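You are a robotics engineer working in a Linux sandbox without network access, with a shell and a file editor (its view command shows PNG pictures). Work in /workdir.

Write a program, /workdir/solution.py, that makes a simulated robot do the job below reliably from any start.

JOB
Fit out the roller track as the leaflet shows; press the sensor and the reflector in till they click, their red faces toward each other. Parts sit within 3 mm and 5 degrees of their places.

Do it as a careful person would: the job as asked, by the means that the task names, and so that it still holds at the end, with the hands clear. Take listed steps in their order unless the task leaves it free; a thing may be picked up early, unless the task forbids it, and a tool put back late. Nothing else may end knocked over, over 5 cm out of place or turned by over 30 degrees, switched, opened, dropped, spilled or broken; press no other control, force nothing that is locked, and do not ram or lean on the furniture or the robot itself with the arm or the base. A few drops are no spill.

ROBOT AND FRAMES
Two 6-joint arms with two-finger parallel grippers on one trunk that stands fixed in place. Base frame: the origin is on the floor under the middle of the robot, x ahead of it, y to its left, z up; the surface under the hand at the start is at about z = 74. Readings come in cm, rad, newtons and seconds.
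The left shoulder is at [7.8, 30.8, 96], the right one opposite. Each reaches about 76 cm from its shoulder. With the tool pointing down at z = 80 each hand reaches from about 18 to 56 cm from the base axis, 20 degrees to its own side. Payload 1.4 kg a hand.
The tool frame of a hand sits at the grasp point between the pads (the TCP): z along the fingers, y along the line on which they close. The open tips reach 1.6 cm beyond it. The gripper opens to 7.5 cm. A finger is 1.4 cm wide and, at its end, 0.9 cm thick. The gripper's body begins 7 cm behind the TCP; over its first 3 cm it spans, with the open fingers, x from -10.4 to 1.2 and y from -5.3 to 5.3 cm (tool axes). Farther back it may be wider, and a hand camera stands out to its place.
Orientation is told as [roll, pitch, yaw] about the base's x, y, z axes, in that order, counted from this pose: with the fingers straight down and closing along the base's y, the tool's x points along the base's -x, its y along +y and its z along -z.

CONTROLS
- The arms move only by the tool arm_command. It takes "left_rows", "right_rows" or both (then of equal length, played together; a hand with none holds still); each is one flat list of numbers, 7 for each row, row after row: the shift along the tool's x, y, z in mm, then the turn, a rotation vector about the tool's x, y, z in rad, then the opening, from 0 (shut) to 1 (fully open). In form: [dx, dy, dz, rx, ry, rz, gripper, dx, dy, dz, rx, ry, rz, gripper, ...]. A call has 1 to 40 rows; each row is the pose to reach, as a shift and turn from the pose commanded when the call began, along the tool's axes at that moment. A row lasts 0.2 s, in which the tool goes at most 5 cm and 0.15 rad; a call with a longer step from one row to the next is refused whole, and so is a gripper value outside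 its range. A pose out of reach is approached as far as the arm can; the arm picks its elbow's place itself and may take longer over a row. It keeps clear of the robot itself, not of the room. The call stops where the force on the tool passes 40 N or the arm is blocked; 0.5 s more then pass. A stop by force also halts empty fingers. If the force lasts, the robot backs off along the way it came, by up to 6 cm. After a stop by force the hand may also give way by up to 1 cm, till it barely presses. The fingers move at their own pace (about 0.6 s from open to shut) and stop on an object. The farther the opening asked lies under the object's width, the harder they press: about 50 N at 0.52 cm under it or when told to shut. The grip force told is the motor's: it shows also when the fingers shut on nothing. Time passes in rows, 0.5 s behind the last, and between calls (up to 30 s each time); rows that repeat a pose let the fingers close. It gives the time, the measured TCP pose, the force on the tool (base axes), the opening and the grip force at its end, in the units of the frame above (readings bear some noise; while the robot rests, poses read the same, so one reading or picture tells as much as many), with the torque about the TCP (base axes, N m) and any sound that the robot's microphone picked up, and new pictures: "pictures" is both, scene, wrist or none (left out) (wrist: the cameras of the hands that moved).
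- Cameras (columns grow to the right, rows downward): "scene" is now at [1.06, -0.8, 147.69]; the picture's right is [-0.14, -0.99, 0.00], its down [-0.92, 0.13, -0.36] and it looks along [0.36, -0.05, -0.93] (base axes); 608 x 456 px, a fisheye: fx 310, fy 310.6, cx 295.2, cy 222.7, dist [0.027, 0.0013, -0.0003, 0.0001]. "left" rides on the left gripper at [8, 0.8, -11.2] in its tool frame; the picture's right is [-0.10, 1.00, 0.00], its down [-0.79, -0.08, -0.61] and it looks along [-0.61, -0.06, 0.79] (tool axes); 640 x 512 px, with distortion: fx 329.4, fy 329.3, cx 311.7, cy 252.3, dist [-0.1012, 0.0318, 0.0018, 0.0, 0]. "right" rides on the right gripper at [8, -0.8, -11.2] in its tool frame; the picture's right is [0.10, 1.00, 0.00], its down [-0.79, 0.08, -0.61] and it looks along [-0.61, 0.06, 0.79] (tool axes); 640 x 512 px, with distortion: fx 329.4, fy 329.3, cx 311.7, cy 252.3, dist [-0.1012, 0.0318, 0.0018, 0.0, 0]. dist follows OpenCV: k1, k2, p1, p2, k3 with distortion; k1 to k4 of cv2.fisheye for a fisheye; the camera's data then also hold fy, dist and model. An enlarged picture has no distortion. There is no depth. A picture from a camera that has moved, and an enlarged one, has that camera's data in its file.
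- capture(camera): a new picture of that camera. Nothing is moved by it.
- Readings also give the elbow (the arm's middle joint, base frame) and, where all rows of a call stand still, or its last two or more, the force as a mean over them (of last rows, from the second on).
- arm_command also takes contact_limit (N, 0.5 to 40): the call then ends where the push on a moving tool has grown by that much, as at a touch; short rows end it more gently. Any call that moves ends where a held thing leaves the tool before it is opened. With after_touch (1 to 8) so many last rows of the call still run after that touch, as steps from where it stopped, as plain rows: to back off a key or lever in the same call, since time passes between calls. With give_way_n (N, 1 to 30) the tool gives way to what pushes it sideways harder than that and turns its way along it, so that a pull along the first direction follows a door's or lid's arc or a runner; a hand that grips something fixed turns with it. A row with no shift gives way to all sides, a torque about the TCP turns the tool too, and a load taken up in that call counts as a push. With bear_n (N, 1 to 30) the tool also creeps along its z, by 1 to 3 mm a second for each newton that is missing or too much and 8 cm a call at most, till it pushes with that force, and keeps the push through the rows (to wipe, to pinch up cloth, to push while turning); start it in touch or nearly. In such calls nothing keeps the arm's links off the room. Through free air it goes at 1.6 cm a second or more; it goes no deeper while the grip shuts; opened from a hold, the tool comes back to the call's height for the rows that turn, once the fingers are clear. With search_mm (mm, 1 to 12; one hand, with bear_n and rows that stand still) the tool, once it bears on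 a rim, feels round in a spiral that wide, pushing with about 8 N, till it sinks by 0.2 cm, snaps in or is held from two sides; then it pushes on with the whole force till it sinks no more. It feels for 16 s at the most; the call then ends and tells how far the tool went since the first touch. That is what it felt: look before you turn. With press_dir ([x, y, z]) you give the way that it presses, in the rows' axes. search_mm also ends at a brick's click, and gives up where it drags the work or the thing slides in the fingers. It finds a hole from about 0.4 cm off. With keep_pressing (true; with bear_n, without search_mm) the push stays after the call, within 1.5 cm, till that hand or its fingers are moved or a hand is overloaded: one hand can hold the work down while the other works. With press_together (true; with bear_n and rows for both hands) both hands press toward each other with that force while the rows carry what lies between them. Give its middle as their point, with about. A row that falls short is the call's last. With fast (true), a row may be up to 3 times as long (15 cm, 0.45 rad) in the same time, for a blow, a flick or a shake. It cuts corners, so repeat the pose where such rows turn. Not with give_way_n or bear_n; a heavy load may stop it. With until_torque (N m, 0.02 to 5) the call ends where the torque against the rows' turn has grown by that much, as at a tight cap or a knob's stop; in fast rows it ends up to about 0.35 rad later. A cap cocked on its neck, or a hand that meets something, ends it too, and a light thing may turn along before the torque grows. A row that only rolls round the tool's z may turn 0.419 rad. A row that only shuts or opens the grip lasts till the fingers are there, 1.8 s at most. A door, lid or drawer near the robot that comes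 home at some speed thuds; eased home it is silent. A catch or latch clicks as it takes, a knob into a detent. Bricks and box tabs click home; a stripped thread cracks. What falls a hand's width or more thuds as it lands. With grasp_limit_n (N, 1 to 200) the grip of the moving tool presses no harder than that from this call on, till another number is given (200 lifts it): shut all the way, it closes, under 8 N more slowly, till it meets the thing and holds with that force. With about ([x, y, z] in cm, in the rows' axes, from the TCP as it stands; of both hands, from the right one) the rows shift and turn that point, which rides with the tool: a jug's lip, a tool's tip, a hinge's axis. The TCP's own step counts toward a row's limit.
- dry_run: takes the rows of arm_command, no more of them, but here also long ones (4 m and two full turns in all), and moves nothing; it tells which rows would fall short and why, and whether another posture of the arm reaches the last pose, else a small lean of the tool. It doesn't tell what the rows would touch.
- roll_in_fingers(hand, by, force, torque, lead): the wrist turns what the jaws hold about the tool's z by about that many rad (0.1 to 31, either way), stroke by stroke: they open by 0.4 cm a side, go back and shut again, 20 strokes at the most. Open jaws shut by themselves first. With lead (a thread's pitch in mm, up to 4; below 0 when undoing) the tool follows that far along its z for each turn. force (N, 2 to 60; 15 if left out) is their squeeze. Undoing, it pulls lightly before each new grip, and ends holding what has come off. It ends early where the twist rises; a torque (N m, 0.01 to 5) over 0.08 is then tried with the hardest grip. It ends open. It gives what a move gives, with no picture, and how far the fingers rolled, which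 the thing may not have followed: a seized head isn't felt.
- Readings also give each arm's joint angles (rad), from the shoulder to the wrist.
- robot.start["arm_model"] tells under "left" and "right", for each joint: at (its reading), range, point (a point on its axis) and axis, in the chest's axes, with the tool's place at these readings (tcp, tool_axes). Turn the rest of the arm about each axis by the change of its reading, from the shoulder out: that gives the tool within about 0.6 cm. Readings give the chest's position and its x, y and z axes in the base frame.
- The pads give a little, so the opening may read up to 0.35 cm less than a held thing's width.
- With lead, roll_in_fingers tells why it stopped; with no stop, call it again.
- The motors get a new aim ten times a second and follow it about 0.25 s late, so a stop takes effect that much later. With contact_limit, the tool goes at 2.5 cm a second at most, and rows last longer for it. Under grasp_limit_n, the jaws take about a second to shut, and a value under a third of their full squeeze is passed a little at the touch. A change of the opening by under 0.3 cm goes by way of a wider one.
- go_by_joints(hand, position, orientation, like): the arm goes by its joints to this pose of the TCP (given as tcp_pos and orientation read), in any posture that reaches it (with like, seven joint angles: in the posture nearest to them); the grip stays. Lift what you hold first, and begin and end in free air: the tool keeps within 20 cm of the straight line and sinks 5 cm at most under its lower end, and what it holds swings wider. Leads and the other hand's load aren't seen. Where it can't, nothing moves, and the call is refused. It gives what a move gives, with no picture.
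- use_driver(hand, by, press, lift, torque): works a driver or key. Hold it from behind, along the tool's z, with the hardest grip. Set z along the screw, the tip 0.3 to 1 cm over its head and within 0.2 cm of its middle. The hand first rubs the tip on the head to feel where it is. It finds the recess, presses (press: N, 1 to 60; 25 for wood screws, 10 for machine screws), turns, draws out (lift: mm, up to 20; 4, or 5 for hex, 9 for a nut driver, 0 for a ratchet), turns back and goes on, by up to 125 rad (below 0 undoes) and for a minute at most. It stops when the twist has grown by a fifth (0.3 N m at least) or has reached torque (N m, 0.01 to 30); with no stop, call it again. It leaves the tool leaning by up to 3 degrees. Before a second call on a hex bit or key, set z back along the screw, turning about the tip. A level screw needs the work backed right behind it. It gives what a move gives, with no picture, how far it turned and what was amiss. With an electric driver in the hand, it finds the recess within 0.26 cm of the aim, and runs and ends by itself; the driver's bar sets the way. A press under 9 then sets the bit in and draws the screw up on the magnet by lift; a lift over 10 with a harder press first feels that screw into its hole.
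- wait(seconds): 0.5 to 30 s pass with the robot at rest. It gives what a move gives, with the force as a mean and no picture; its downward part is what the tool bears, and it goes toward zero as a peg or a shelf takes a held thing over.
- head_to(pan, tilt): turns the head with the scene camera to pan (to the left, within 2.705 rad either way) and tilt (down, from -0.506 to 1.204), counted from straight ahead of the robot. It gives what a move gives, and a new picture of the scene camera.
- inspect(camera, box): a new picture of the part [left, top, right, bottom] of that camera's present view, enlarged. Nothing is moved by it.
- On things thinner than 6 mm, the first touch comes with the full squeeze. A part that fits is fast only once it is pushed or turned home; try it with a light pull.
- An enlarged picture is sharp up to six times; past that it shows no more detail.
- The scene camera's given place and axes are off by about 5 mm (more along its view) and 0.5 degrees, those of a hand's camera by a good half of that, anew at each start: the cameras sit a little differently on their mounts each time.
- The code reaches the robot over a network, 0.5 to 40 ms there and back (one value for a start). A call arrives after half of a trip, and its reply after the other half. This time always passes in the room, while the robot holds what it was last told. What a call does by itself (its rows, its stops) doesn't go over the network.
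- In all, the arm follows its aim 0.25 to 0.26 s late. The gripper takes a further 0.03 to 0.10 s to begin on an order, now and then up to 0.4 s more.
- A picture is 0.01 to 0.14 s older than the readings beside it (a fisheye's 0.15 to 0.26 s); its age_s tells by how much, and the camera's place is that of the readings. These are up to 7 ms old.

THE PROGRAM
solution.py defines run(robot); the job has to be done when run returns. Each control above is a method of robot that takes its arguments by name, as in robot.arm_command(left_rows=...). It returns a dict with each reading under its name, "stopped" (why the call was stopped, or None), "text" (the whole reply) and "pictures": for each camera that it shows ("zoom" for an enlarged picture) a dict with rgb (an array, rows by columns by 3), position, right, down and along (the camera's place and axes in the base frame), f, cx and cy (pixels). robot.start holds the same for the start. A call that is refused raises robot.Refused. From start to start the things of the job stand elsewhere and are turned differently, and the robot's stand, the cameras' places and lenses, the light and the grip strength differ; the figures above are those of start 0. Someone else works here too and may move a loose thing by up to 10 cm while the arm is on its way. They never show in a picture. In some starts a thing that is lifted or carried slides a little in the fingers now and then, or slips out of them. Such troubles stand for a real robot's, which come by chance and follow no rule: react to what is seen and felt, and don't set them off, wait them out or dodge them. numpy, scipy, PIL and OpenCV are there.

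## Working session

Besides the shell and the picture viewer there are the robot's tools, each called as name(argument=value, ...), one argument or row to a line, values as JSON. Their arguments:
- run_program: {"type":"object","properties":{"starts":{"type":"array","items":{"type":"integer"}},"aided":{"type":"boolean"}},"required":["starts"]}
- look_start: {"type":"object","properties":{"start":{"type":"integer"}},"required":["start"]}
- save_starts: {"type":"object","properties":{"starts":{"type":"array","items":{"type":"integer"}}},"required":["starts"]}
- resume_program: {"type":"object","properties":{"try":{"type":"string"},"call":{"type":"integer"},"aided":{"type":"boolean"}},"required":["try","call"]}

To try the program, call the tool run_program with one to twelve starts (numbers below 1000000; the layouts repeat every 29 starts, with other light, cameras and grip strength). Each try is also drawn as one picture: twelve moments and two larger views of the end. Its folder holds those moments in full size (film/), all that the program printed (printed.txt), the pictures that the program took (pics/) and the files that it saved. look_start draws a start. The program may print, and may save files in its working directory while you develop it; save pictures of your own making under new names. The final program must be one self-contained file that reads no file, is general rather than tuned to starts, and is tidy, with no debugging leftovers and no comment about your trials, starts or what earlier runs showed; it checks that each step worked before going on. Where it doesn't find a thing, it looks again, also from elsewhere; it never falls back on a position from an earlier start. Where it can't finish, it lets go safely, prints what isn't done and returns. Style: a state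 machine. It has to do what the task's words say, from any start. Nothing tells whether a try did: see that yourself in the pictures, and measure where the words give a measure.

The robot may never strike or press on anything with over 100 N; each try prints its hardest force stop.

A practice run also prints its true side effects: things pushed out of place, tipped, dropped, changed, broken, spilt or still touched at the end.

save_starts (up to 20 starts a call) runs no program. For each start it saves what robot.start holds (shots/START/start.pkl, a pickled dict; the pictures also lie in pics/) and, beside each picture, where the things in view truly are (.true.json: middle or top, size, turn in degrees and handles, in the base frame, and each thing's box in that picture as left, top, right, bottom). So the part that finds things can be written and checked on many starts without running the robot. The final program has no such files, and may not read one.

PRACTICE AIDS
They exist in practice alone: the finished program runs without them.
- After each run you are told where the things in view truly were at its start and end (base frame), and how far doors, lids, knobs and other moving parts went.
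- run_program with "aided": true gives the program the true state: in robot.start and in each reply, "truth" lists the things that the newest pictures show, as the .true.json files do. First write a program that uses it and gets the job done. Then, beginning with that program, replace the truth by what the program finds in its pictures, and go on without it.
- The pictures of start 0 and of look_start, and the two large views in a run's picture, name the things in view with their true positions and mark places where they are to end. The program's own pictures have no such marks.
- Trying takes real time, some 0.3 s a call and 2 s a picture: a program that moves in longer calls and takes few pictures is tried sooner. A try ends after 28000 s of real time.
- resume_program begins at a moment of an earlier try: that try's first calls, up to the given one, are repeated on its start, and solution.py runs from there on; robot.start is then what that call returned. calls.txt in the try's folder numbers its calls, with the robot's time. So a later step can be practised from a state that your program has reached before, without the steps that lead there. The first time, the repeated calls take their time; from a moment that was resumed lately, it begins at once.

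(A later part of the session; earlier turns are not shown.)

```bash
cd /workdir && cat src/40_arm.py src/45_head.py
```

```text
# -------------------------------------------------------------------------------------- arms

FULL_OPENING = 7.5
JOINTS = [0, 1, 3, 4, 5, 6]


class Dropped(Exception):
    """The part has left the fingers."""


def subdivided(postures, count):
    return np.vstack([np.linspace(a, b, count, endpoint=False) for a, b in zip(postures, postures[1:])] + [postures[-1]])


class Chain:
    """Forward and inverse kinematics of one arm in the base frame, for many postures at once."""

    def __init__(self, start, side):
        model = start["arm_model"][side]
        chest = pose(start["chest position"], Rotation.from_matrix(np.transpose(start["chest axes"])).as_matrix())
        self.zero, self.limits = np.array(model["at"])[JOINTS], np.array(model["range"])[JOINTS].T
        self.points = place(chest, np.array(model["point"])[JOINTS])
        self.axes = unit(np.array(model["axis"])[JOINTS] @ chest[:3, :3].T)
        self.tool = chest @ pose(model["tcp"], Rotation.from_matrix(np.transpose(model["tool_axes"])).as_matrix())

    def links(self, joints):
        """How each link lies, compared with the posture in which the model is given."""
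        spins = turn(((joints - self.zero)[..., None] * self.axes).reshape(-1, 3)).reshape(joints.shape + (3, 3))
        steps = pose(self.points - (spins @ self.points[..., None])[..., 0], spins)
        return list(itertools.accumulate(np.moveaxis(steps, -3, 0), np.matmul))

    def forward(self, joints):
        return self.links(joints)[-1] @ self.tool

    def jacobian(self, joints):
        links = np.array(self.links(joints))
        axes = (links[:, :3, :3] @ self.axes[..., None])[..., 0]
        levers = (links[-1] @ self.tool)[:3, 3] - place(links, self.points[:, None])[:, 0]
        return np.c_[np.cross(axes, levers), axes].T

    def backward(self, goals):
        """Joint angles for the goals, and for each whether it is reached."""
        joints, _ = self.estimate(goals)
        return self.estimate(goals @ inverse(self.forward(joints)) @ goals)

    def estimate(self, goals):
        """The closed solution: the arm lies in an upright plane, whose points are complex numbers here."""
        hub, normal, pitch_axis, roll_axis = self.points[0], self.axes[1], self.axes[4], self.axes[5]
        outward = np.cross(normal, Z)
        wrist = self.points[5] + roll_axis * (roll_axis @ (self.points[4] - self.points[5]))
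        motion = goals @ inverse(self.tool)
        reach = place(motion, wrist[None])[..., 0, :] - hub
        swing = angle_about(Z, wrist - hub, reach)
        back = turn(-np.multiply.outer(swing, Z))
        hand, plane = back @ motion[..., :3, :3], outward + 1j * Z
        tilt = angle_about(normal, np.cross(normal, roll_axis), np.cross(normal, hand @ roll_axis))
        shoulder, elbow, joint = (self.points[1:4] - hub) @ plane
        line = (back @ reach[..., None])[..., 0] @ plane - np.exp(-1j * tilt) * ((wrist - hub) @ plane - joint) - shoulder
        upper, fore = elbow - shoulder, joint - elbow
        cosine = (np.abs(line) ** 2 - abs(upper) ** 2 - abs(fore) ** 2) / (2 * abs(upper * fore))
        bend = np.arccos(np.clip(cosine, -1, 1)) - np.angle(upper / fore)
        lift = np.angle((upper + fore * np.exp(-1j * bend)) / line)
        hand = turn(-np.multiply.outer(tilt, normal)) @ hand
        lean = angle_about(pitch_axis, roll_axis, hand @ roll_axis)
        roll = angle_about(roll_axis, pitch_axis, turn(-np.multiply.outer(lean, pitch_axis)) @ hand @ pitch_axis)
        joints = self.zero + np.stack([swing * np.sign(self.axes[0, 2]), lift, bend, tilt - lift - bend, lean, roll], -1)
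        return (joints + np.pi) % (2 * np.pi) - np.pi, np.abs(cosine) < 1


class Arm:
    """One arm with its gripper and camera, working in the world frame.

    The joints' readings are off by some degrees. These offsets, and the base's place, are
    learnt from pictures of the track. `aim` is the posture commanded, `held` the pose of the
    gripped part in the tool frame.
    """

    ERROR_SPREAD = np.r_[np.array([1.0, 1.2, 1.5, 3.5, 2.0, 2.5]) * DEG, 0.7, 0.7, 0.3, np.full(3, 0.3 * DEG)]
    PLAY = spread(0.12, 0.3)
    PARKED = np.array([-1.6, 0.05, 1.7, 1.35, np.pi / 2, 0.0])

    def __init__(self, robot, side):
        self.robot, self.side, self.chain = robot, side, Chain(robot.start, side)
        self.take_readings(robot.start)
        self.aim, self.opening, self.heard = self.joints, FULL_OPENING, ""
        self.held = None
        self.mount = inverse(self.chain.forward(self.joints)) @ camera_pose(robot.start["pictures"][side])
        self.mount_spread = levered(spread(0.3, 0.25), -self.mount[:3, 3])
        self.base, self.trim, self.tint, self.sightings = np.eye(4), np.eye(4), (1, 1, 1), []
        self.errors, self.error_spread = np.zeros(12), np.diag(self.ERROR_SPREAD**2)

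    def reading(self, name):
        return self.reply[f"{self.side}_{name}"]

    def take_readings(self, reply):
        """The joints' readings are rounded coarsely, so the angles are taken from the tool's pose."""
        self.reply = reply
        tool = pose(self.reading("tcp_pos"), Rotation.from_euler("xyz", self.reading("orientation")).as_matrix() @ TOOL_DOWN)
        self.joints = self.chain.backward(tool)[0]

    @property
    def tool(self):
        return self.tool_at(self.joints)

    @property
    def shoulder(self):
        return place(self.base, self.chain.points)[0]

    def tool_at(self, joints):
        return self.trim @ nudged(self.base, self.errors[6:]) @ self.chain.forward(joints + self.errors[:6])

    def sensitivity(self, joints):
        """How the tool's pose changes with the twelve errors."""
        tool, jacobian = self.chain.forward(joints + self.errors[:6]), self.chain.jacobian(joints + self.errors[:6])
        carried = np.eye(6)
        carried[:3, 3:] = np.cross(np.eye(3), self.base[:3, :3] @ tool[:3, 3]).T
        return np.c_[np.kron(np.eye(2), self.base[:3, :3]) @ jacobian, carried]

    def doubt(self):
        """Covariance of the tool's present pose."""
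        change = self.sensitivity(self.joints)
        return change @ self.error_spread @ change.T + self.PLAY

    def learn(self, tool, covariance):
        """Take in where the tool was seen to be at the present readings."""
        self.trim = np.eye(4)
        self.sightings.append((self.joints, tool, np.linalg.inv(covariance + self.PLAY)))
        for _ in range(3):
            firmness, pull = np.diag(self.ERROR_SPREAD**-2), -self.errors / self.ERROR_SPREAD**2
            for joints, seen, weight in self.sightings:
                change, miss = self.sensitivity(joints), gap(seen, self.tool_at(joints))
                weight = weight / (1 + miss @ weight @ miss / 30)**0.5
                firmness, pull = firmness + change.T @ weight @ change, pull + change.T @ weight @ miss
            self.error_spread = np.linalg.inv(firmness)
            self.errors = self.errors + self.error_spread @ pull

    def anchor(self, tool):
        """Make the present readings stand for this pose."""
        self.trim = tool @ inverse(self.tool) @ self.trim

    def solve(self, tools):
        """Readings that put the tool at these poses, and how far (rad) they keep from any limit."""
        joints, reached = self.chain.backward(inverse(self.trim @ nudged(self.base, self.errors[6:])) @ tools)
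        joints = joints - self.errors[:6]
        room = np.minimum(joints - self.chain.limits[0], self.chain.limits[1] - joints)
        room[..., 2] = 0.7 * (room[..., 2] - 0.36)
        return joints, np.where(reached, room.min(-1), -1.0)

    def play(self, path):
        """Run through a list of postures, one a row. Tells whether the arm got through."""
        for first in range(0, len(path), 40):
            piece = np.asarray(path[first:first + 40])
            steps = inverse(self.chain.forward(self.aim)) @ self.chain.forward(piece)
            rows = np.c_[10 * steps[:, :3, 3], turn_vector(steps[:, :3, :3]), np.full(len(piece), self.opening / FULL_OPENING)]
            self.take_readings(self.robot.arm_command(**{f"{self.side}_rows": rows.ravel().tolist()}))
            LOG.call(self, piece, {})  # DEV
            self.heard += " ".join(re.findall("heard:.*", self.reply["text"]))
            halted = bool(self.reply["stopped"]) or "out of reach" in self.reply["text"]
            self.aim = self.joints if halted else piece[-1]
            if self.held is not None and self.reading("width") < 0.25:
                raise Dropped
            if halted:
                return False
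        return True

    def path(self, postures, pace=1.0):
        """Rows through the postures, by the joints, easing in and out."""
        fine = subdivided(postures, 24)
        tools = self.chain.forward(fine)
        steps = gap(tools[1:], tools[:-1])
        effort = np.maximum(np.linalg.norm(steps[:, :3], axis=1) / 4.2, np.linalg.norm(steps[:, 3:], axis=1) / 0.125)
        effort = np.r_[0, np.cumsum(np.maximum(effort, np.abs(np.diff(fine, axis=0)).max(1) / 0.15) + 1e-9)] / pace
        count = int(effort[-1]) + 3
        speeds = np.minimum(1, (np.minimum(np.arange(count), np.arange(count)[::-1]) + 1) / 3)
        marks = np.cumsum(speeds) / speeds.sum() * effort[-1]
        return np.stack([np.interp(marks, effort, column) for column in fine.T], -1)

    def aims(self, steps):
        """Postures that lie by these small steps (world axes) from the one commanded."""
        return self.solve(nudged(self.tool_at(self.aim), steps))[0]

    def shift(self, step, pace=0.6):
        """Move the command along a straight line, by at most `pace` a row."""
        count = int(max(np.linalg.norm(step[:3]), 12 * np.linalg.norm(step[3:])) / pace) + 1
        return self.play(self.aims(np.outer(np.arange(1, count + 1) / count, step)))

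    def glide(self, tool, pace=0.6):
        return self.shift(gap(tool, self.tool), pace)

    def rise(self, height, pace=0.4):
        return self.shift(np.r_[height * Z, 0, 0, 0], pace)

    def lag(self):
        """The step from where the tool is to where it is told to be."""
        return gap(self.tool_at(self.aim), self.tool)

    def lower(self, tool, stride=0.25, way=Z):
        """Go down to a pose by short steps, each of which also mends the sideways error.

        The joints stick and slip, so this is more exact than corrections at rest.
        Tells whether the tool got there or is held up.
        """
        for _ in range(30):
            miss = gap(tool, self.tool)
            ahead = -miss[:3] @ way
            if ahead < 0.12:
                return True
            step = 0.6 * miss
            step[:3] += way * (0.6 * ahead - min(ahead, stride))
            if self.lag()[:3] @ way < -0.75 or not self.shift(step, stride / 5):
                break
        return False

    def wiggle(self, radius, push, turns=4):
        """Circle round in a widening spiral and back to the middle, with the command `push` lower."""
        share = np.arange(1, 7 * turns + 5) / (7 * turns)
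        angles, radii = 2 * np.pi * turns * share, radius * np.interp(share, [0, 1, share[-1]], [0.2, 1, 0])
        sink = -push * np.minimum(1, 4 * share)
        return self.play(self.aims(np.c_[radii * np.cos(angles), radii * np.sin(angles), sink, np.zeros((len(share), 3))]))

    def set_opening(self, width):
        self.opening = float(np.clip(width, 0, FULL_OPENING))
        self.play([self.aim] * 4)

    def look(self):
        picture = self.robot.capture(camera=self.side)["pictures"][self.side]
        return View(picture, self.tool @ self.mount, self.tint)

    def hand(self):
        """The gripper, as something that blocks the sight."""
        return self.tool, finger_solids(self.reading("width")) + [PALM]

    def find_mount(self, view):
        """Refine the camera's place on the gripper from the outline of the open fingers."""
        fingers = Shape(finger_solids(self.reading("width"), 3), step=0.15)
        view.camera = self.mount
        view.nearness = view.void.copy()
        view.nearness[int(view.centre[1] + 0.2 * view.f):] = 9
        found = fit_widely(view, fingers, np.eye(4), self.mount_spread)
        if found.edges > 0.3:
            self.mount = inverse(found.pose) @ self.mount
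            self.mount_spread = found.covariance + spread(0.03, 0.05)
        LOG.fit("mount", view, fingers, found)  # DEV
        view.camera = self.tool @ self.mount



class Head:
    """The scene camera."""

    def __init__(self, robot):
        self.robot, self.base, self.wide = robot, np.eye(4), None

    @property
    def camera(self):
        return self.base @ camera_pose(self.wide)

    def point(self, pan, tilt):
        self.wide = self.robot.head_to(pan=pan, tilt=tilt)["pictures"]["scene"]
        return View(self.wide, self.camera)

    def enlarge(self, corners):
        """An enlarged picture of the space between these corners."""
        pixels = lens(self.wide, local(self.camera, corners))
        window = np.clip([pixels.min(0), pixels.max(0)], 0, np.array(self.wide["rgb"].shape[1::-1]) - 1)
        return self.robot.inspect(camera="scene", box=window.astype(int).ravel().tolist())["pictures"]["zoom"]

    def find_track(self, view):
        """The track's pose in the base frame, or None. The head then works in the world frame."""
        spots, headings = lattice(span(25, 62, 0.6), span(-28, 28, 0.6), [BENCH_HEIGHT]), span(-15, 15, 3) * DEG
        doubt = spread([1, 1, 0.8], [0.5, 0.5, 2])
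        starts = search(view, TRACK, spots, turn(np.outer(headings, Z)), 3, step=0.6)
        rough = max((fit(view, TRACK, start, doubt) for start in starts), key=lambda found: found.merit).pose
        view = View(self.enlarge(place(rough, box(12, 22, (0, 7)))), self.camera)
        found = fit_widely(view, TRACK, rough, spread([0.4, 0.4, 0.6], [0.5, 0.5, 1]))
        LOG.fit("track", view, TRACK, found)  # DEV
        if found.edges < 0.45:
            return None
        self.base = inverse(found.pose)
        return pose((*found.pose[:2, 3], BENCH_HEIGHT), turn(Z * turn_vector(found.pose[:3, :3])))

    def find_leaflet(self):
        """The pose of the leaflet that stands behind the track, or None."""
        view = View(self.enlarge(box((10, 32), 24, (0, 27))), self.camera).block([(np.eye(4), TRACK_BULK)])
        spots, headings = lattice(span(9, 22, 0.4), span(-8, 8, 0.4), [0]), span(-8, 8, 1) * DEG
        starts = search(view, LEAFLET, spots, turn(np.outer(headings, Z)), 4, step=0.8)
        doubt = spread([1, 1, 0.05], [0.1, 0.1, 2])
        found = max((fit(view, LEAFLET, start, doubt, (12, 8, 5, 3, 2)) for start in starts), key=lambda found: found.merit)
        LOG.fit("leaflet", view, LEAFLET, found)  # DEV
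        return found.pose if found.edges > 0.3 else None

    def overview(self):
        """A sharp view of the whole bench, put together from enlarged pieces."""
        pieces = [self.enlarge(box(12, 14, (0, 2)) + middle) for middle in lattice([-6, 14], [-35, -11, 13, 37], [0])]
        view = View(mosaic(self.wide, pieces), self.camera)
        found = fit_widely(view, FIXTURES, np.eye(4), spread(0.3, 0.4), count=3)
        if found.edges > 0.3:
            self.base = inverse(found.pose) @ self.base
        view.camera = self.camera
        view.tint = view.measure_tint(view.tint)
        return view
```

```bash
cd /workdir && cat src/50_bench.py
```

```text
# ------------------------------------------------------------------------ parts and the bench


class Kind:
    """A sort of part. Its frame has the world's axes when it sits in its place.

    entry: how far above its place it is just clear of the track. twins: turns that leave the part
    as it is. holds: ways to grip it, each (tool x, width, pad points with their costs, depths);
    a pad point lies `depth` beyond the TCP.
    """

    def __init__(self, name, shape, paint, places, entry, twins, holds):
        self.name, self.shape, self.paint, self.entry = name, shape, paint, entry
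        self.places = [pose(at) for at in places]
        self.twins = pose(axes=turn(np.array(twins) * DEG))
        self.rolls, self.clicks = name.endswith("roller"), name in ("sensor", "reflector")
        self.body = shape.solids[0].corners
        self.middle = self.body.mean(0)
        self.radius = np.linalg.norm(shape.corners - self.middle, axis=1).max()
        self.cloud = shape.points[::max(1, len(shape.points) // 300)]
        self.rests = [np.eye(3)] if self.rolls else self.stable_attitudes()
        self.grips, self.widths, grip_costs = (np.array(column) for column in zip(*self.list_grips(holds)))
        # A pick is a turn of the part's frame and a grip. A roller may be taken from any side.
        spins = np.array([0, -7, 7, -14, 14, -20, 20, -26, 26, -32, 32] if self.rolls else [0])
        self.turns = (self.twins[:, None] @ pose(axes=turn(np.outer(spins * DEG, X)))).reshape(-1, 4, 4)
        self.pick_costs = np.add.outer(np.tile((spins / 8) ** 2, len(twins)), grip_costs)
        self.picks = np.transpose(np.unravel_index(np.argsort(self.pick_costs, axis=None), self.pick_costs.shape))

    def stable_attitudes(self):
        """The ways it can lie on a level surface; the first is upright."""
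        hull, rests = ConvexHull(self.shape.corners), [np.eye(3)]
        for plane in hull.equations[np.argsort(hull.equations[:, 3] + hull.equations[:, :3] @ self.middle)[::-1]]:
            down, height = plane[:3], -(plane[:3] @ self.middle + plane[3])
            known = max(-(rest @ twin[:3, :3] @ down)[2] for rest in rests for twin in self.twins) > 0.99
            if not known and height < 2.5 and (hull.equations @ np.r_[self.middle + height * down, 1]).max() < 1e-6:
                rests.append(Rotation.align_vectors([-Z], [down])[0].as_matrix())
        return rests

    def list_grips(self, holds):
        for forward, width, pads, depths in holds:
            upright = np.c_[forward, np.cross(-Z, forward), -Z]
            for (rank, pad), depth, pitch in itertools.product(pads, depths, span(-60, 60, 7.5) * DEG):
                grip = pose(pad, upright @ turn(Y * pitch)) @ pose(-Z * depth)
                bite = (TIP - depth) * np.cos(pitch) + 0.65 * abs(np.sin(pitch))
                if bite > 0.05 and not self.shape.holds(place(grip, finger_points(width + 0.3) + 0.2 * Z)).any():
                    yield grip, width, rank + 7 * max(0.85 - bite, 0) ** 2 + 0.8 * (depth - depths[0]) + (pitch / 0.52) ** 2

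    def settled(self, frame):
        """The twin of a pose that has the part's z uppermost."""
        if self.rolls:
            side = unit(np.cross(Z, frame[:3, 0]))
            return pose(frame[:3, 3], np.c_[frame[:3, 0], side, np.cross(frame[:3, 0], side)])
        return max(frame @ self.twins, key=lambda twin: round(twin[2, 2], 3))

    def offset(self, frame, goal):
        """How far the farthest corner of the part is from where it would be at the goal."""
        misses = place(self.settled(frame) @ self.twins, self.body) - place(goal, self.body)
        return np.linalg.norm(misses, axis=-1).max(1).min()

    def lying(self, attitude, spots):
        """Poses with this attitude and the part's middle over spots on its support."""
        lift = -place(pose(axes=attitude), self.shape.corners)[:, 2].min()
        return pose(spots + Z * lift - attitude @ self.middle * (1, 1, 0), attitude)


TIP = 1.65
FINGER_STEPS = [((0.55, TIP), (-0.65, 0.7), 0.88), ((-1.2, 0.55), (-3.15, 0.85), 1.0),
                ((-2.95, -1.2), (-5.05, 0.85), 1.8), ((-4.7, -2.95), (-7.87, 0.85), 2.2), ((-7.0, -4.7), (-10.4, 0.85), 2.2)]


@functools.lru_cache(maxsize=None)
def finger_points(width):
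    """Points on the edges of the space that the fingers take up, in the tool frame."""
    rows = []
    for (top, bottom), ends, thickness in FINGER_STEPS:
        sides, step = np.array([0, thickness]) + width / 2, 0.45 - 0.2 * min(bottom, 0)
        rows += [lattice(span(*ends, step), sides, [bottom]), lattice(ends, span(*sides, step), [bottom]),
                 lattice(ends, sides, span(top, bottom, step))]
    points = np.unique(np.vstack(rows).round(3), axis=0)
    return np.vstack([points, points * (1, -1, 1)])


BODY_POINTS = np.vstack([lattice(span(-10.4, 1.2, 1.5), span(-5.3, 5.3, 1.5), [-7.0]),
                         lattice([-10.4, -6.5, -2.6, 1.2], span(-5.3, 5.3, 1.8), [-8.5, -10.0]),
                         lattice(span(6.2, 9.8, 1.2), span(-2.4, 2.4, 1.6), [-10.3, -12.0, -14.0]),
                         lattice(span(1.0, 5.0, 1.4), [-2.0, 0.0, 2.0], [-11.5])]
                        + [ring((-4.4, 0, z), 3.8, count=12) for z in span(-11, -23, 2)])

HALF_TURNS = [(0, 0, 0), (0, 0, 180), (0, 180, 0), (180, 0, 0)]
ROLLER_HOLDS = [(-X, 2.2, [(0.8 * abs(x), (x, 0, 0)) for x in span(-3.3, 3.3, 0.83)], (0.8, 0.95, 1.1, 1.25, 1.4, 1.55, 1.75))]
ROLLER_PLACES = [(0, y, 4.47) for y in NOTCHES]
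BRAKE = Kind("brake roller", roller_shape("red"), "red", [ROLLER_PLACES[k] for k in (5, 2)], 1.35, HALF_TURNS[:2], ROLLER_HOLDS)
STEEL = Kind("steel roller", roller_shape("steel"), "steel", [ROLLER_PLACES[k] for k in (6, 4, 3, 1, 0)], 1.35, HALF_TURNS[:2], ROLLER_HOLDS)
GUIDE = Kind("side guide", guide_shape(), "yellow", [(x, 1.3, RAIL_TOP + 0.9) for x in (5.2, -5.2)], 1.2, HALF_TURNS,
             [(-Y, 1.6, [(0, (0, -3.2, 0)), (0.2, (0, -4.2, 0)), (0.8, (0, -5.4, 0)), (2.5, (0, -7, 0)), (3, (0, -1, 0))], (1.05, 1.2, 1.35, 1.6))])
STOP = Kind("end stop", stop_shape(), "orange", [(0, STOP_SLOT, 5.75)], 2.75, HALF_TURNS[:2],
            [(-X, 0.8, [(0.5 * abs(x), (x, 0, 1.6)) for x in (0, -1.5, 1.5, -3, 3)], (0.0, 0.7, 1.3))])
SENSOR = Kind("sensor", sensor_shape(), "blue", [(-SOCKET_X, SOCKET_Y, POST_TOP)], 1.05, HALF_TURNS[:1],
              [(way, 1.95, [(2.5 * abs(x) + 2 * (z - 2) ** 2, x * way + z * Z) for x in (0, -0.55, 0.55) for z in (2.0, 2.4, 2.8)], (0.6, 0.9, 1.2, 1.5))
               for way in (X, -X, Y, -Y)])
REFLECTOR = Kind("reflector", reflector_shape(), "white", [(SOCKET_X, SOCKET_Y, POST_TOP)], 1.0, HALF_TURNS[:1],
                 [(way, width, [(2 * abs(x) + 2 * (z - 2.5) ** 2, x * way + z * Z) for x in shifts for z in (2.5, 3.2)], (0.3, 0.7, 1.15, 1.5, 1.8))
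                  for way, width, shifts in ((X, 2.96, [0]), (-X, 2.96, [0]), (Y, 1.05, [0, -0.9, 0.9]), (-Y, 1.05, [0, -0.9, 0.9]))])
KINDS = [BRAKE, STEEL, GUIDE, STOP, SENSOR, REFLECTOR]


class Part:
    """A part on the bench. `seat` is its place in the track, once it sits there."""

    def __init__(self, kind, frame, merit):
        self.kind, self.pose, self.merit, self.seat = kind, kind.settled(frame), merit, None
        self.face_known = kind is not REFLECTOR

    @property
    def middle(self):
        return place(self.pose, self.kind.middle[None])[0]

    @property
    def thing(self):
        return self.pose, self.kind.shape.solids

    @property
    def in_track(self):
        x, y, _ = place(self.pose, self.kind.cloud).T
        return bool(((np.abs(x) < 5.3) & (np.abs(y) < 15.3)).any())

    def overlaps(self, other):
        cores = [place(inverse(b.pose) @ a.pose, (a.kind.cloud + a.kind.middle) / 2) for a, b in ((self, other), (other, self))]
        return other.kind.shape.holds(cores[0]).mean() + self.kind.shape.holds(cores[1]).mean() > 0.05

    def tell_face(self, view):
        """The reflector's front and back have one outline; see which of them is red."""
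        both = self.pose @ pose(axes=turn([0 * Z, np.pi * Z]))
        scores = [paint_match(view, self.kind.shape, frame) for frame in both]
        if not self.face_known and abs(scores[0] - scores[1]) > 0.14:
            self.pose, self.face_known = both[np.argmax(scores)], True


class Relief:
    """The height of everything on the bench, on a grid."""

    CELL, ORIGIN, SIZE = 0.1, np.array([-36.0, -76.0]), (860, 1570)

    def __init__(self, things, under=None):
        self.heights = np.zeros(self.SIZE, np.float32) if under is None else under.heights.copy()
        self.grown = {0: self.heights}
        for frame, solids in things:
            for solid in solids:
                cells = (place(frame, solid.corners)[:, :2] - self.ORIGIN) / self.CELL
                (a, b), (c, d) = np.clip([np.floor(cells.min(0)), np.ceil(cells.max(0)) + 1], 0, self.SIZE).astype(int)
                points = lattice(np.arange(a, c), np.arange(b, d), [0])[:, :2] * self.CELL + self.ORIGIN
                normals = solid.normals @ frame[:3, :3].T
                rise = np.where(np.abs(normals[:, 2]) < 1e-6, 1e-6, normals[:, 2])
                levels = (normals @ frame[:3, 3] - solid.offsets + 0.01 - points @ normals[:, :2].T) / rise
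                top, bottom = levels[:, rise > 0].min(1), levels[:, rise < 0].max(1)
                window = self.heights[a:c, b:d]
                np.maximum(window, np.where(top > bottom, top, 0).reshape(window.shape), out=window)

    def widened(self, margin):
        """The greatest height within about `margin` around each cell."""
        if margin not in self.grown:
            cells = round(margin / self.CELL)
            square = round(0.4 * cells)
            heights = cv2.dilate(self.heights, np.ones((2 * square + 1,) * 2, np.uint8))
            self.grown[margin] = cv2.dilate(heights, cv2.getStructuringElement(cv2.MORPH_CROSS, (3, 3)), iterations=cells - square)
        return self.grown[margin]

    def under(self, points, margin=0.0):
        return sample(self.widened(margin), ((points[..., :2] - self.ORIGIN) / self.CELL)[..., ::-1], cv2.INTER_NEAREST)

    def clearance(self, frames, points, margin):
        """For each frame, the least height of its points over the relief."""
        if not frames.size:
            return np.zeros(0)
        rows = (pose(np.r_[-self.ORIGIN, 0]) @ frames.reshape(-1, 4, 4) / self.CELL).astype(np.float32)
        x, y, z = (rows[:, k].copy() @ np.c_[points, np.ones(len(points))].T.astype(np.float32) for k in range(3))
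        return (z * self.CELL - cv2.remap(self.widened(margin), y, x, cv2.INTER_NEAREST)).min(1).reshape(frames.shape[:-2])


class Bench:
    """What is known to stand on the bench."""

    def __init__(self, leaflet):
        self.parts = []
        self.leaflet = leaflet
        self.fixed = Relief([(np.eye(4), FIXTURES.solids + PALLET + NEXT_BENCH), (leaflet, LEAFLET_BULK)])

    def loose(self, kind=None):
        return [part for part in self.parts if part.seat is None and kind in (None, part.kind)]

    def open_places(self, kind):
        return [goal for goal in kind.places if not any(goal is part.seat for part in self.parts)]

    def missing(self, kind):
        return len(kind.places) - sum(part.kind is kind for part in self.parts)

    def things(self, *but):
        return [part.thing for part in self.parts if part not in but]

    def blockers(self, *but):
        return self.things(*but) + [(np.eye(4), TRACK_BULK), (self.leaflet, LEAFLET.solids)]

    def relief(self, *but):
        return Relief(self.things(*but), self.fixed)

    def explain(self, view):
        shapes = [(np.eye(4), FIXTURES), (np.eye(4), BENCH_TOP), (self.leaflet, LEAFLET)]
        return view.explain(shapes, [place(self.leaflet, LEAFLET.corners), PALLET[0].corners])

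    def supports(self, view, fallen):
        """The spots in view on which a part may lie. One that has fallen may also lie on the rollers."""
        spots = lattice(span(BENCH_X[0] + 0.5, BENCH_X[1], 0.3), span(BENCH_Y[0] + 0.5, BENCH_Y[1], 0.3), [0])
        spots = spots[view.shows(spots + Z, slack=np.inf)]
        heights = self.fixed.under(spots, 0.4)
        spots[:, 2] = np.where((heights > 0.9) & (np.abs(spots[:, 1]) > 20) & (spots[:, 1] < 50), 0.6, heights)
        if not fallen:
            return spots[heights < 1.9]
        on_top = spots[(np.abs(spots[:, 0]) < 6) & (np.abs(spots[:, 1]) < 16)] * (1, 1, 0) + Z * (RAIL_TOP - 0.3)
        return np.vstack([spots[heights < 1.9], on_top])

    def find(self, view, kind, fallen=False):
        """All that looks like a part of this kind in the view, the likeliest first."""
        circle = 2 * np.pi / (1 + (len(kind.twins) > 1 and not (fallen and kind is STOP)))
        yaws = turn(np.outer(span(0, circle, min(0.26, 0.55 / kind.radius))[:-1], Z))
        painted = np.maximum(view.paint(kind.paint), view.paint("glass") * kind.clicks)
        spots, found = self.supports(view, fallen), []
        for rest in kind.rests if fallen else kind.rests[:1]:
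            heights = place(kind.lying(rest, np.zeros(3)), kind.body)[:, 2]
            likely = spots[sample(painted, view.project(spots + Z * heights.max())[0]) > 0.65]
            for start in search(view, kind.shape, likely + Z * heights.mean(), yaws @ rest, 8 + 5 * len(kind.places), kind.middle):
                result = fit(view, kind.shape, start, resting_spread(kind, start, 0.4, 5, fallen), (5, 4, 3, 2, 2))
                found.append(Part(kind, result.pose, result.merit))
        found = distinct(found, 0.07)[:3 + len(kind.places)]
        for part in found:
            result = fit_widely(view, kind.shape, part.pose, resting_spread(kind, part.pose, 0.3, 4, fallen), tries=800)
            part.pose, part.merit = kind.settled(result.pose), result.merit
            part.tell_face(view)
            self.rest(part, view.eye)
        return distinct(found, 0.1)

    def rest(self, part, eye):
        """If the part seems a little in or over its support, move it along the line of sight."""
        points = place(part.pose, np.vstack([part.kind.shape.corners, part.kind.shape.points]))
        depths = self.fixed.under(points) - points[:, 2]
        depth, sight = depths[depths < 0.35].max(initial=-1), eye - part.middle
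        if depth > -0.25:
            part.pose = pose(sight / sight[2] * depth) @ part.pose


def distinct(parts, least):
    """The parts with some merit, the likeliest first, without those that overlap a likelier one."""
    kept = []
    for part in sorted(parts, key=lambda part: -part.merit * min(part.kind.radius, 5) ** 0.3):
        if part.merit > least and not any(part.overlaps(other) for other in kept):
            kept.append(part)
    return kept


def resting_spread(kind, frame, shift, degrees, askew=False):
    """The doubt about a part that rests on something, given the doubt about its place and heading."""
    slope, height = (8, 0.5) if askew else (4, 0.3) if kind.rolls else (1.5, 0.15)
    if kind.rolls:
        return spread([shift, shift, height], [1, slope, degrees], kind.settled(frame)[:3, :3])
    return spread([shift, shift, height], [slope, slope, degrees])
```

```bash
cd /workdir && cat src/60_plan.py
```

```text
# ---------------------------------------------------------------------------------- planning

# How far each finger stands off a part, the margins asked beside and under it, and the cost.
ROOMS = ((0.12, 0.1, 0.0, 9.0), (0.25, 0.2, 0.17, 3.0), (0.5, 0.2, 0.17, 1.5), (0.8, 0.2, 0.17, 0.3), (1.3, 0.2, 0.17, 0.0))
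DETOUR = 4.0


def posture_costs(arm, tools, relief):
    """What it costs to have the hand's body at each pose; infinite where it cannot be."""
    costs = np.full(len(tools), np.inf)
    live = (tools[:, 2, 2] < -0.4) & (np.linalg.norm(tools[:, :2, 3] - arm.shoulder[:2], axis=1) < 75)
    live[live] = relief.clearance(tools[live], BODY_POINTS, 0.5) > 0.3
    if live.any():
        room = np.minimum(arm.solve(tools[live])[1], arm.solve(raised(tools[live], 2.0))[1])
        crowding = sum(ramp(relief.clearance(tools[live], BODY_POINTS, margin), margin + 0.5, 0) for margin in (1.0, 2.0))
        costs[live] = np.where(room > 0.02, 5 * ramp(room, 0.4, 0.03) ** 2 + 1.5 * crowding, np.inf)
    return costs


def grip_costs(arm, tools, widths, relief, weight):
    """What it costs to have the fingers round a part at each pose, and how far they may stand off."""
    costs, gaps = np.full(len(tools), np.inf), np.zeros(len(tools))
    for width in np.unique(widths):
        free = widths == width
        for room, beside, under, cost in ROOMS:
            free[free] = relief.clearance(tools[free], finger_points(width + 2 * room), beside) > under
            costs[free], gaps[free] = weight * cost, room
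        free, fins = (widths == width) & (gaps > 0), finger_points(width + 1.0)
        costs[free] += 1.5 * (relief.clearance(tools[free], fins[fins[:, 2] < 0], 0.5) < 0.4)
    costs[gaps > 0] += posture_costs(arm, tools[gaps > 0], relief)
    return costs, gaps


class Move:
    """One arm takes a part from `source` to `target`; these are poses of the part.

    `grip` is the tool's pose in the part's frame, `seat` the place in the track, if it goes to one.
    """

    def __init__(self, arm, part, cost, pick, gap, target, release_gap, goal):
        self.arm, self.part, self.cost, kind = arm, part, cost, part.kind
        self.turn, self.grip, self.width = kind.turns[pick[0]], kind.grips[pick[1]], kind.widths[pick[1]]
        self.source, self.gap, self.target, self.release_gap = part.pose @ self.turn, gap, target, release_gap
        self.seat = goal if any(goal is seat for seat in kind.places) else None

    @property
    def way(self):
        """The side from which the hand comes."""
        return self.source[:3, 2] if self.part.kind.rolls else Z

    def over_source(self, height):
        return pose(self.way * height) @ self.source @ self.grip


def cheapest(moves):
    return min((move for move in moves if move), key=lambda move: move.cost, default=None)


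class Planner:
    """Decides which part goes where next, by which arm and in which grip."""

    def __init__(self, bench, arms):
        self.bench, self.arms, self.failed = bench, arms, []

    def move(self, arm, part, start, goals, relief, bound=np.inf):
        """The arm's easiest move of a part to one of the goals (pairs of cost and pose), if under the bound."""
        kind, best = part.kind, None
        ends = (np.array([frame for _, frame in goals])[:, None] @ kind.twins).reshape(-1, 4, 4)
        extras = np.repeat([cost for cost, _ in goals], len(kind.twins))
        weight = 1.0 if kind.clicks and not any(goals[0][1] is seat for seat in kind.places) else 0.4
        for batch in np.split(kind.picks, [n for n in (200, 600, 1600, 4000, 9000) if n < len(kind.picks)]):
            turns, grips = batch.T
            if kind.pick_costs[turns[0], grips[0]] + extras.min() >= bound:
                break
            tools = start @ kind.turns[turns] @ kind.grips[grips]
            costs, gaps = grip_costs(arm, tools, kind.widths[grips], relief, 1.0)
            costs += kind.pick_costs[turns, grips]
            for tool in self.failed:
                costs += 4 * (np.linalg.norm(gap(tool, tools) * (1, 1, 1, 6, 6, 6), axis=1) < 1.5)
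            order = np.argsort(costs)[:np.sum(costs + extras.min() < bound)]
            order = order[np.sort(np.unique(grips[order], return_index=True)[1])][:max(16, 600 // len(ends))]
            if len(order):
                tools = (ends[:, None] @ kind.grips[grips[order]]).reshape(-1, 4, 4)
                put_costs, put_gaps = grip_costs(arm, tools, np.tile(kind.widths[grips[order]], len(ends)), relief, weight)
                totals = put_costs + np.add.outer(extras, costs[order]).ravel()
                if totals.min() < bound:
                    end, pick = divmod(totals.argmin(), len(order))
                    bound, pick = totals.min(), order[pick]
                    best = Move(arm, part, bound, batch[pick], gaps[pick], ends[end], put_gaps[totals.argmin()], goals[end // len(kind.twins)][1])
        return best

    def direct(self, parts, places, *ignored):
        """The easiest move of one of the parts to one of the places, the first place preferred."""
        goals, reliefs = list(enumerate(places)), [self.bench.relief(part, *ignored) for part in parts]
        for bound in (8.0, np.inf):
            best = None
            for (part, relief), arm in itertools.product(zip(parts, reliefs), self.arms):
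                best = self.move(arm, part, part.pose, goals, relief, best.cost if best else bound) or best
            if best:
                return best
        return None

    def relay(self, parts, places):
        """A seated roller is moved on, to leave its place to one that cannot be brought so far."""
        seated = [other for other in self.bench.parts if other.kind is parts[0].kind and other.seat is not None]
        for move in sorted(filter(None, (self.direct([other], places) for other in seated)), key=lambda move: move.cost):
            if onward := self.direct(parts, [move.part.seat], move.part):
                move.cost += onward.cost + DETOUR / 2
                return move
        return None

    def grippers(self, part, *ignored):
        """The arms that can grip a part."""
        relief = self.bench.relief(part, *ignored)
        return [arm for arm in self.arms if self.move(arm, part, part.pose, [(0, raised(part.pose, 0.0))], relief)]

    def free_spots(self, part, arm, relief):
        """Costs and poses for putting the part down on open, level bench beside the track."""
        kind, ranked = part.kind, []
        spots = lattice(span(BENCH_X[0] + 7, 26, 1.0), span(BENCH_Y[0] + 7, 50, 1.0), [0])
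        spots = spots[(np.abs(spots[:, 0]) > 10) | (np.abs(spots[:, 1]) > 19.5)]
        spots[:, 2] = self.bench.fixed.under(spots)
        spots = spots[spots[:, 2] < 0.7]
        lying = max(kind.rests, key=lambda rest: rest[2] @ part.pose[2, :3])
        for rest, yaw in itertools.product([lying] + [kind.rests[0]] * (lying is not kind.rests[0]), span(0, 330, 30) * DEG):
            if yaw < np.pi or len(kind.twins) == 1:
                frames = kind.lying(turn(Z * yaw) @ rest, spots)
                points = place(frames, kind.cloud[::4])
                level = (np.abs(relief.under(points) - spots[:, 2:]).max(1) < 0.05) & (points[..., 0].min(1) > BENCH_X[0] + 2)
                crowding = np.array([relief.under(points, margin).max(1) - spots[:, 2] for margin in (0.6, 1.5, 3.0)])
                cost = (2 * ramp(crowding[1:], 0, 2.5).sum(0) + spots[:, 2] + np.linalg.norm(spots - part.middle, axis=1) / 30
                        + ((np.linalg.norm(spots[:, :2] - arm.shoulder[:2], axis=1) - 40) / 16) ** 2 + kind.rolls * abs(np.sin(yaw)))
                cost[~level | (crowding[0] > 0.05)] = np.inf
                for rank in range(4):
                    if np.isfinite(cost.min()):
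                        best = cost.argmin()
                        ranked.append((cost[best] + rank, cost[best], frames[best]))
                        cost[np.linalg.norm(spots - spots[best], axis=1) < 8] = np.inf
        return [entry[1:] for entry in sorted(ranked, key=lambda entry: entry[0])[:24]]

    def aside(self, part):
        """A move to a spot on the bench from which the part can be taken on to its place."""
        kind, relief, moves = part.kind, self.bench.relief(part), []
        later = Relief([(seat, other.shape.solids) for other in KINDS[2:KINDS.index(kind)] for seat in other.places], relief)
        places = [(0, seat) for seat in self.bench.open_places(kind) or kind.places]
        for arm in self.grippers(part):
            goals = []
            for cost, frame in self.free_spots(part, arm, relief):
                onward = cheapest(self.move(other, part, frame, places, later, 9.0) for other in self.arms)
                goals.append((cost + DETOUR + (onward.cost if onward else 15), frame))
            moves.append(goals and self.move(arm, part, part.pose, goals, relief))
        return cheapest(moves)

    def unblock(self, part):
        """A move that takes away what keeps the fingers from a part."""
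        others = [other for other in self.bench.parts if other is not part and not (other.kind.clicks and other.seat is not None)]
        for other in sorted(others, key=lambda other: np.linalg.norm(other.middle - part.middle) - other.kind.radius)[:3]:
            if self.grippers(part, other) and (move := self.aside(other)):
                return move
        return None

    def next_move(self, kind):
        """The next move toward seating the parts of this kind. The track is cleared first."""
        places = self.bench.open_places(kind)
        inside = sorted((part for part in self.bench.loose() if part.in_track), key=lambda part: part.kind is kind)
        parts = inside or self.bench.loose(kind)
        if len(inside) > 1 or parts[0].kind is not kind:
            move = next(filter(None, map(self.aside, inside)), None)
        else:
            move = self.direct(parts, places)
            if not move or move.cost > 9:
                move = cheapest([move, kind.rolls and self.relay(parts, places)] + [self.aside(part) for part in ([move.part] if move else parts)])
        return move or next(filter(None, map(self.unblock, parts)), None)

    def viewpoint(self, point, facing=np.zeros(3)):
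        """An arm and a pose from which its camera sees a point, from above and, if given, along a line."""
        relief, options = self.bench.relief(), []
        for arm in self.arms:
            heading = turn(Z * np.arctan2(*(point - arm.shoulder)[1::-1]))
            axes = [heading @ turn(-Y * lean) @ turn(Z * yaw) @ TOOL_DOWN for lean in span(-10, 40, 10) * DEG for yaw in span(-105, 105, 15) * DEG]
            tools = np.vstack([pose(point, axes) @ pose((ahead, 0, -12)) for ahead in (-2, 3, 8)])
            sights = unit((tools @ arm.mount)[:, :3, 3] - point)
            costs = posture_costs(arm, tools, relief) - 12 * sights[:, 2] - 12 * np.abs(sights @ facing)
            costs[relief.clearance(tools, finger_points(FULL_OPENING), 2.0) < 2.5] = np.inf
            options.append((costs.min(), arm, tools[costs.argmin()]))
        cost, arm, tool = min(options, key=lambda option: option[0])
        return (arm, tool) if np.isfinite(cost) else (None, None)


def escape(arm, joints, points, relief, height):
    """Postures that lead from this one up into free air, drawing the hand in where it must."""
    tool, postures = arm.tool_at(joints), [joints]
    inward = unit((arm.shoulder - tool[:3, 3]) * (1, 1, 0))
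    for rise in span(1.5, 21, 1.5):
        if relief.clearance(arm.tool_at(postures[-1]), points, 2.0) > height:
            break
        pulls = span(0, max(rise - 3, 0), 1.0)
        tried, room = arm.solve(pose(rise * Z + np.outer(pulls, inward)) @ tool)
        if not (room > 0.02).any():
            break
        postures.append(tried[np.argmax(room > 0.02)])
    return postures


def crossings(arm, start, end):
    """Ways from one posture to another: direct, bowed toward the shoulder, and with the arm folded."""
    direct = np.linspace(start, end, 7)
    tools = arm.tool_at(direct)
    inward = unit((arm.shoulder - tools[:, :3, 3]) * (1, 1, 0)) * np.array([0, 0.8, 1, 1, 1, 0.8, 0])[:, None]
    yield list(direct)
    for pull in (3, 6, 10, 14, 19):
        postures, room = arm.solve(pose(pull * inward) @ tools)
        if room[1:-1].min() > 0.02:
            yield list(postures)
    for folded in (0.5, 1):
        middle = direct[3].copy()
        middle[1:5] += folded * (arm.PARKED - middle)[1:5]
        yield [start, middle, end]


def plan_route(arm, goal, relief, load):
    """Legs (lists of postures) from here to the goal: up, across and down. None if there is no way.

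    A load is kept low and over the bench.
    """
    points = np.vstack([finger_points(round(max(arm.opening, arm.reading("width")), 1))[::2], BODY_POINTS, load])
    routes = []
    for height in (2.5, 4.5, 7.0, 11.0):
        up, down = escape(arm, arm.aim, points, relief, height), escape(arm, goal, points, relief, height)
        for across in crossings(arm, up[-1], down[-1]):
            tools = arm.tool_at(subdivided(across, 42 // (len(across) - 1)))
            if relief.clearance(tools, points, 2.0).min() > 1.8:
                cost = tools[:, 2, 3].mean() + len(load[:1]) * 10 * ramp(tools[:, 0, 3], BENCH_X[0] + 8, BENCH_X[0]).max()
                routes.append((cost, [leg for leg in (up, across, down[::-1]) if len(leg) > 1]))
                break
    return min(routes, key=lambda route: route[0])[1] if routes else None
```

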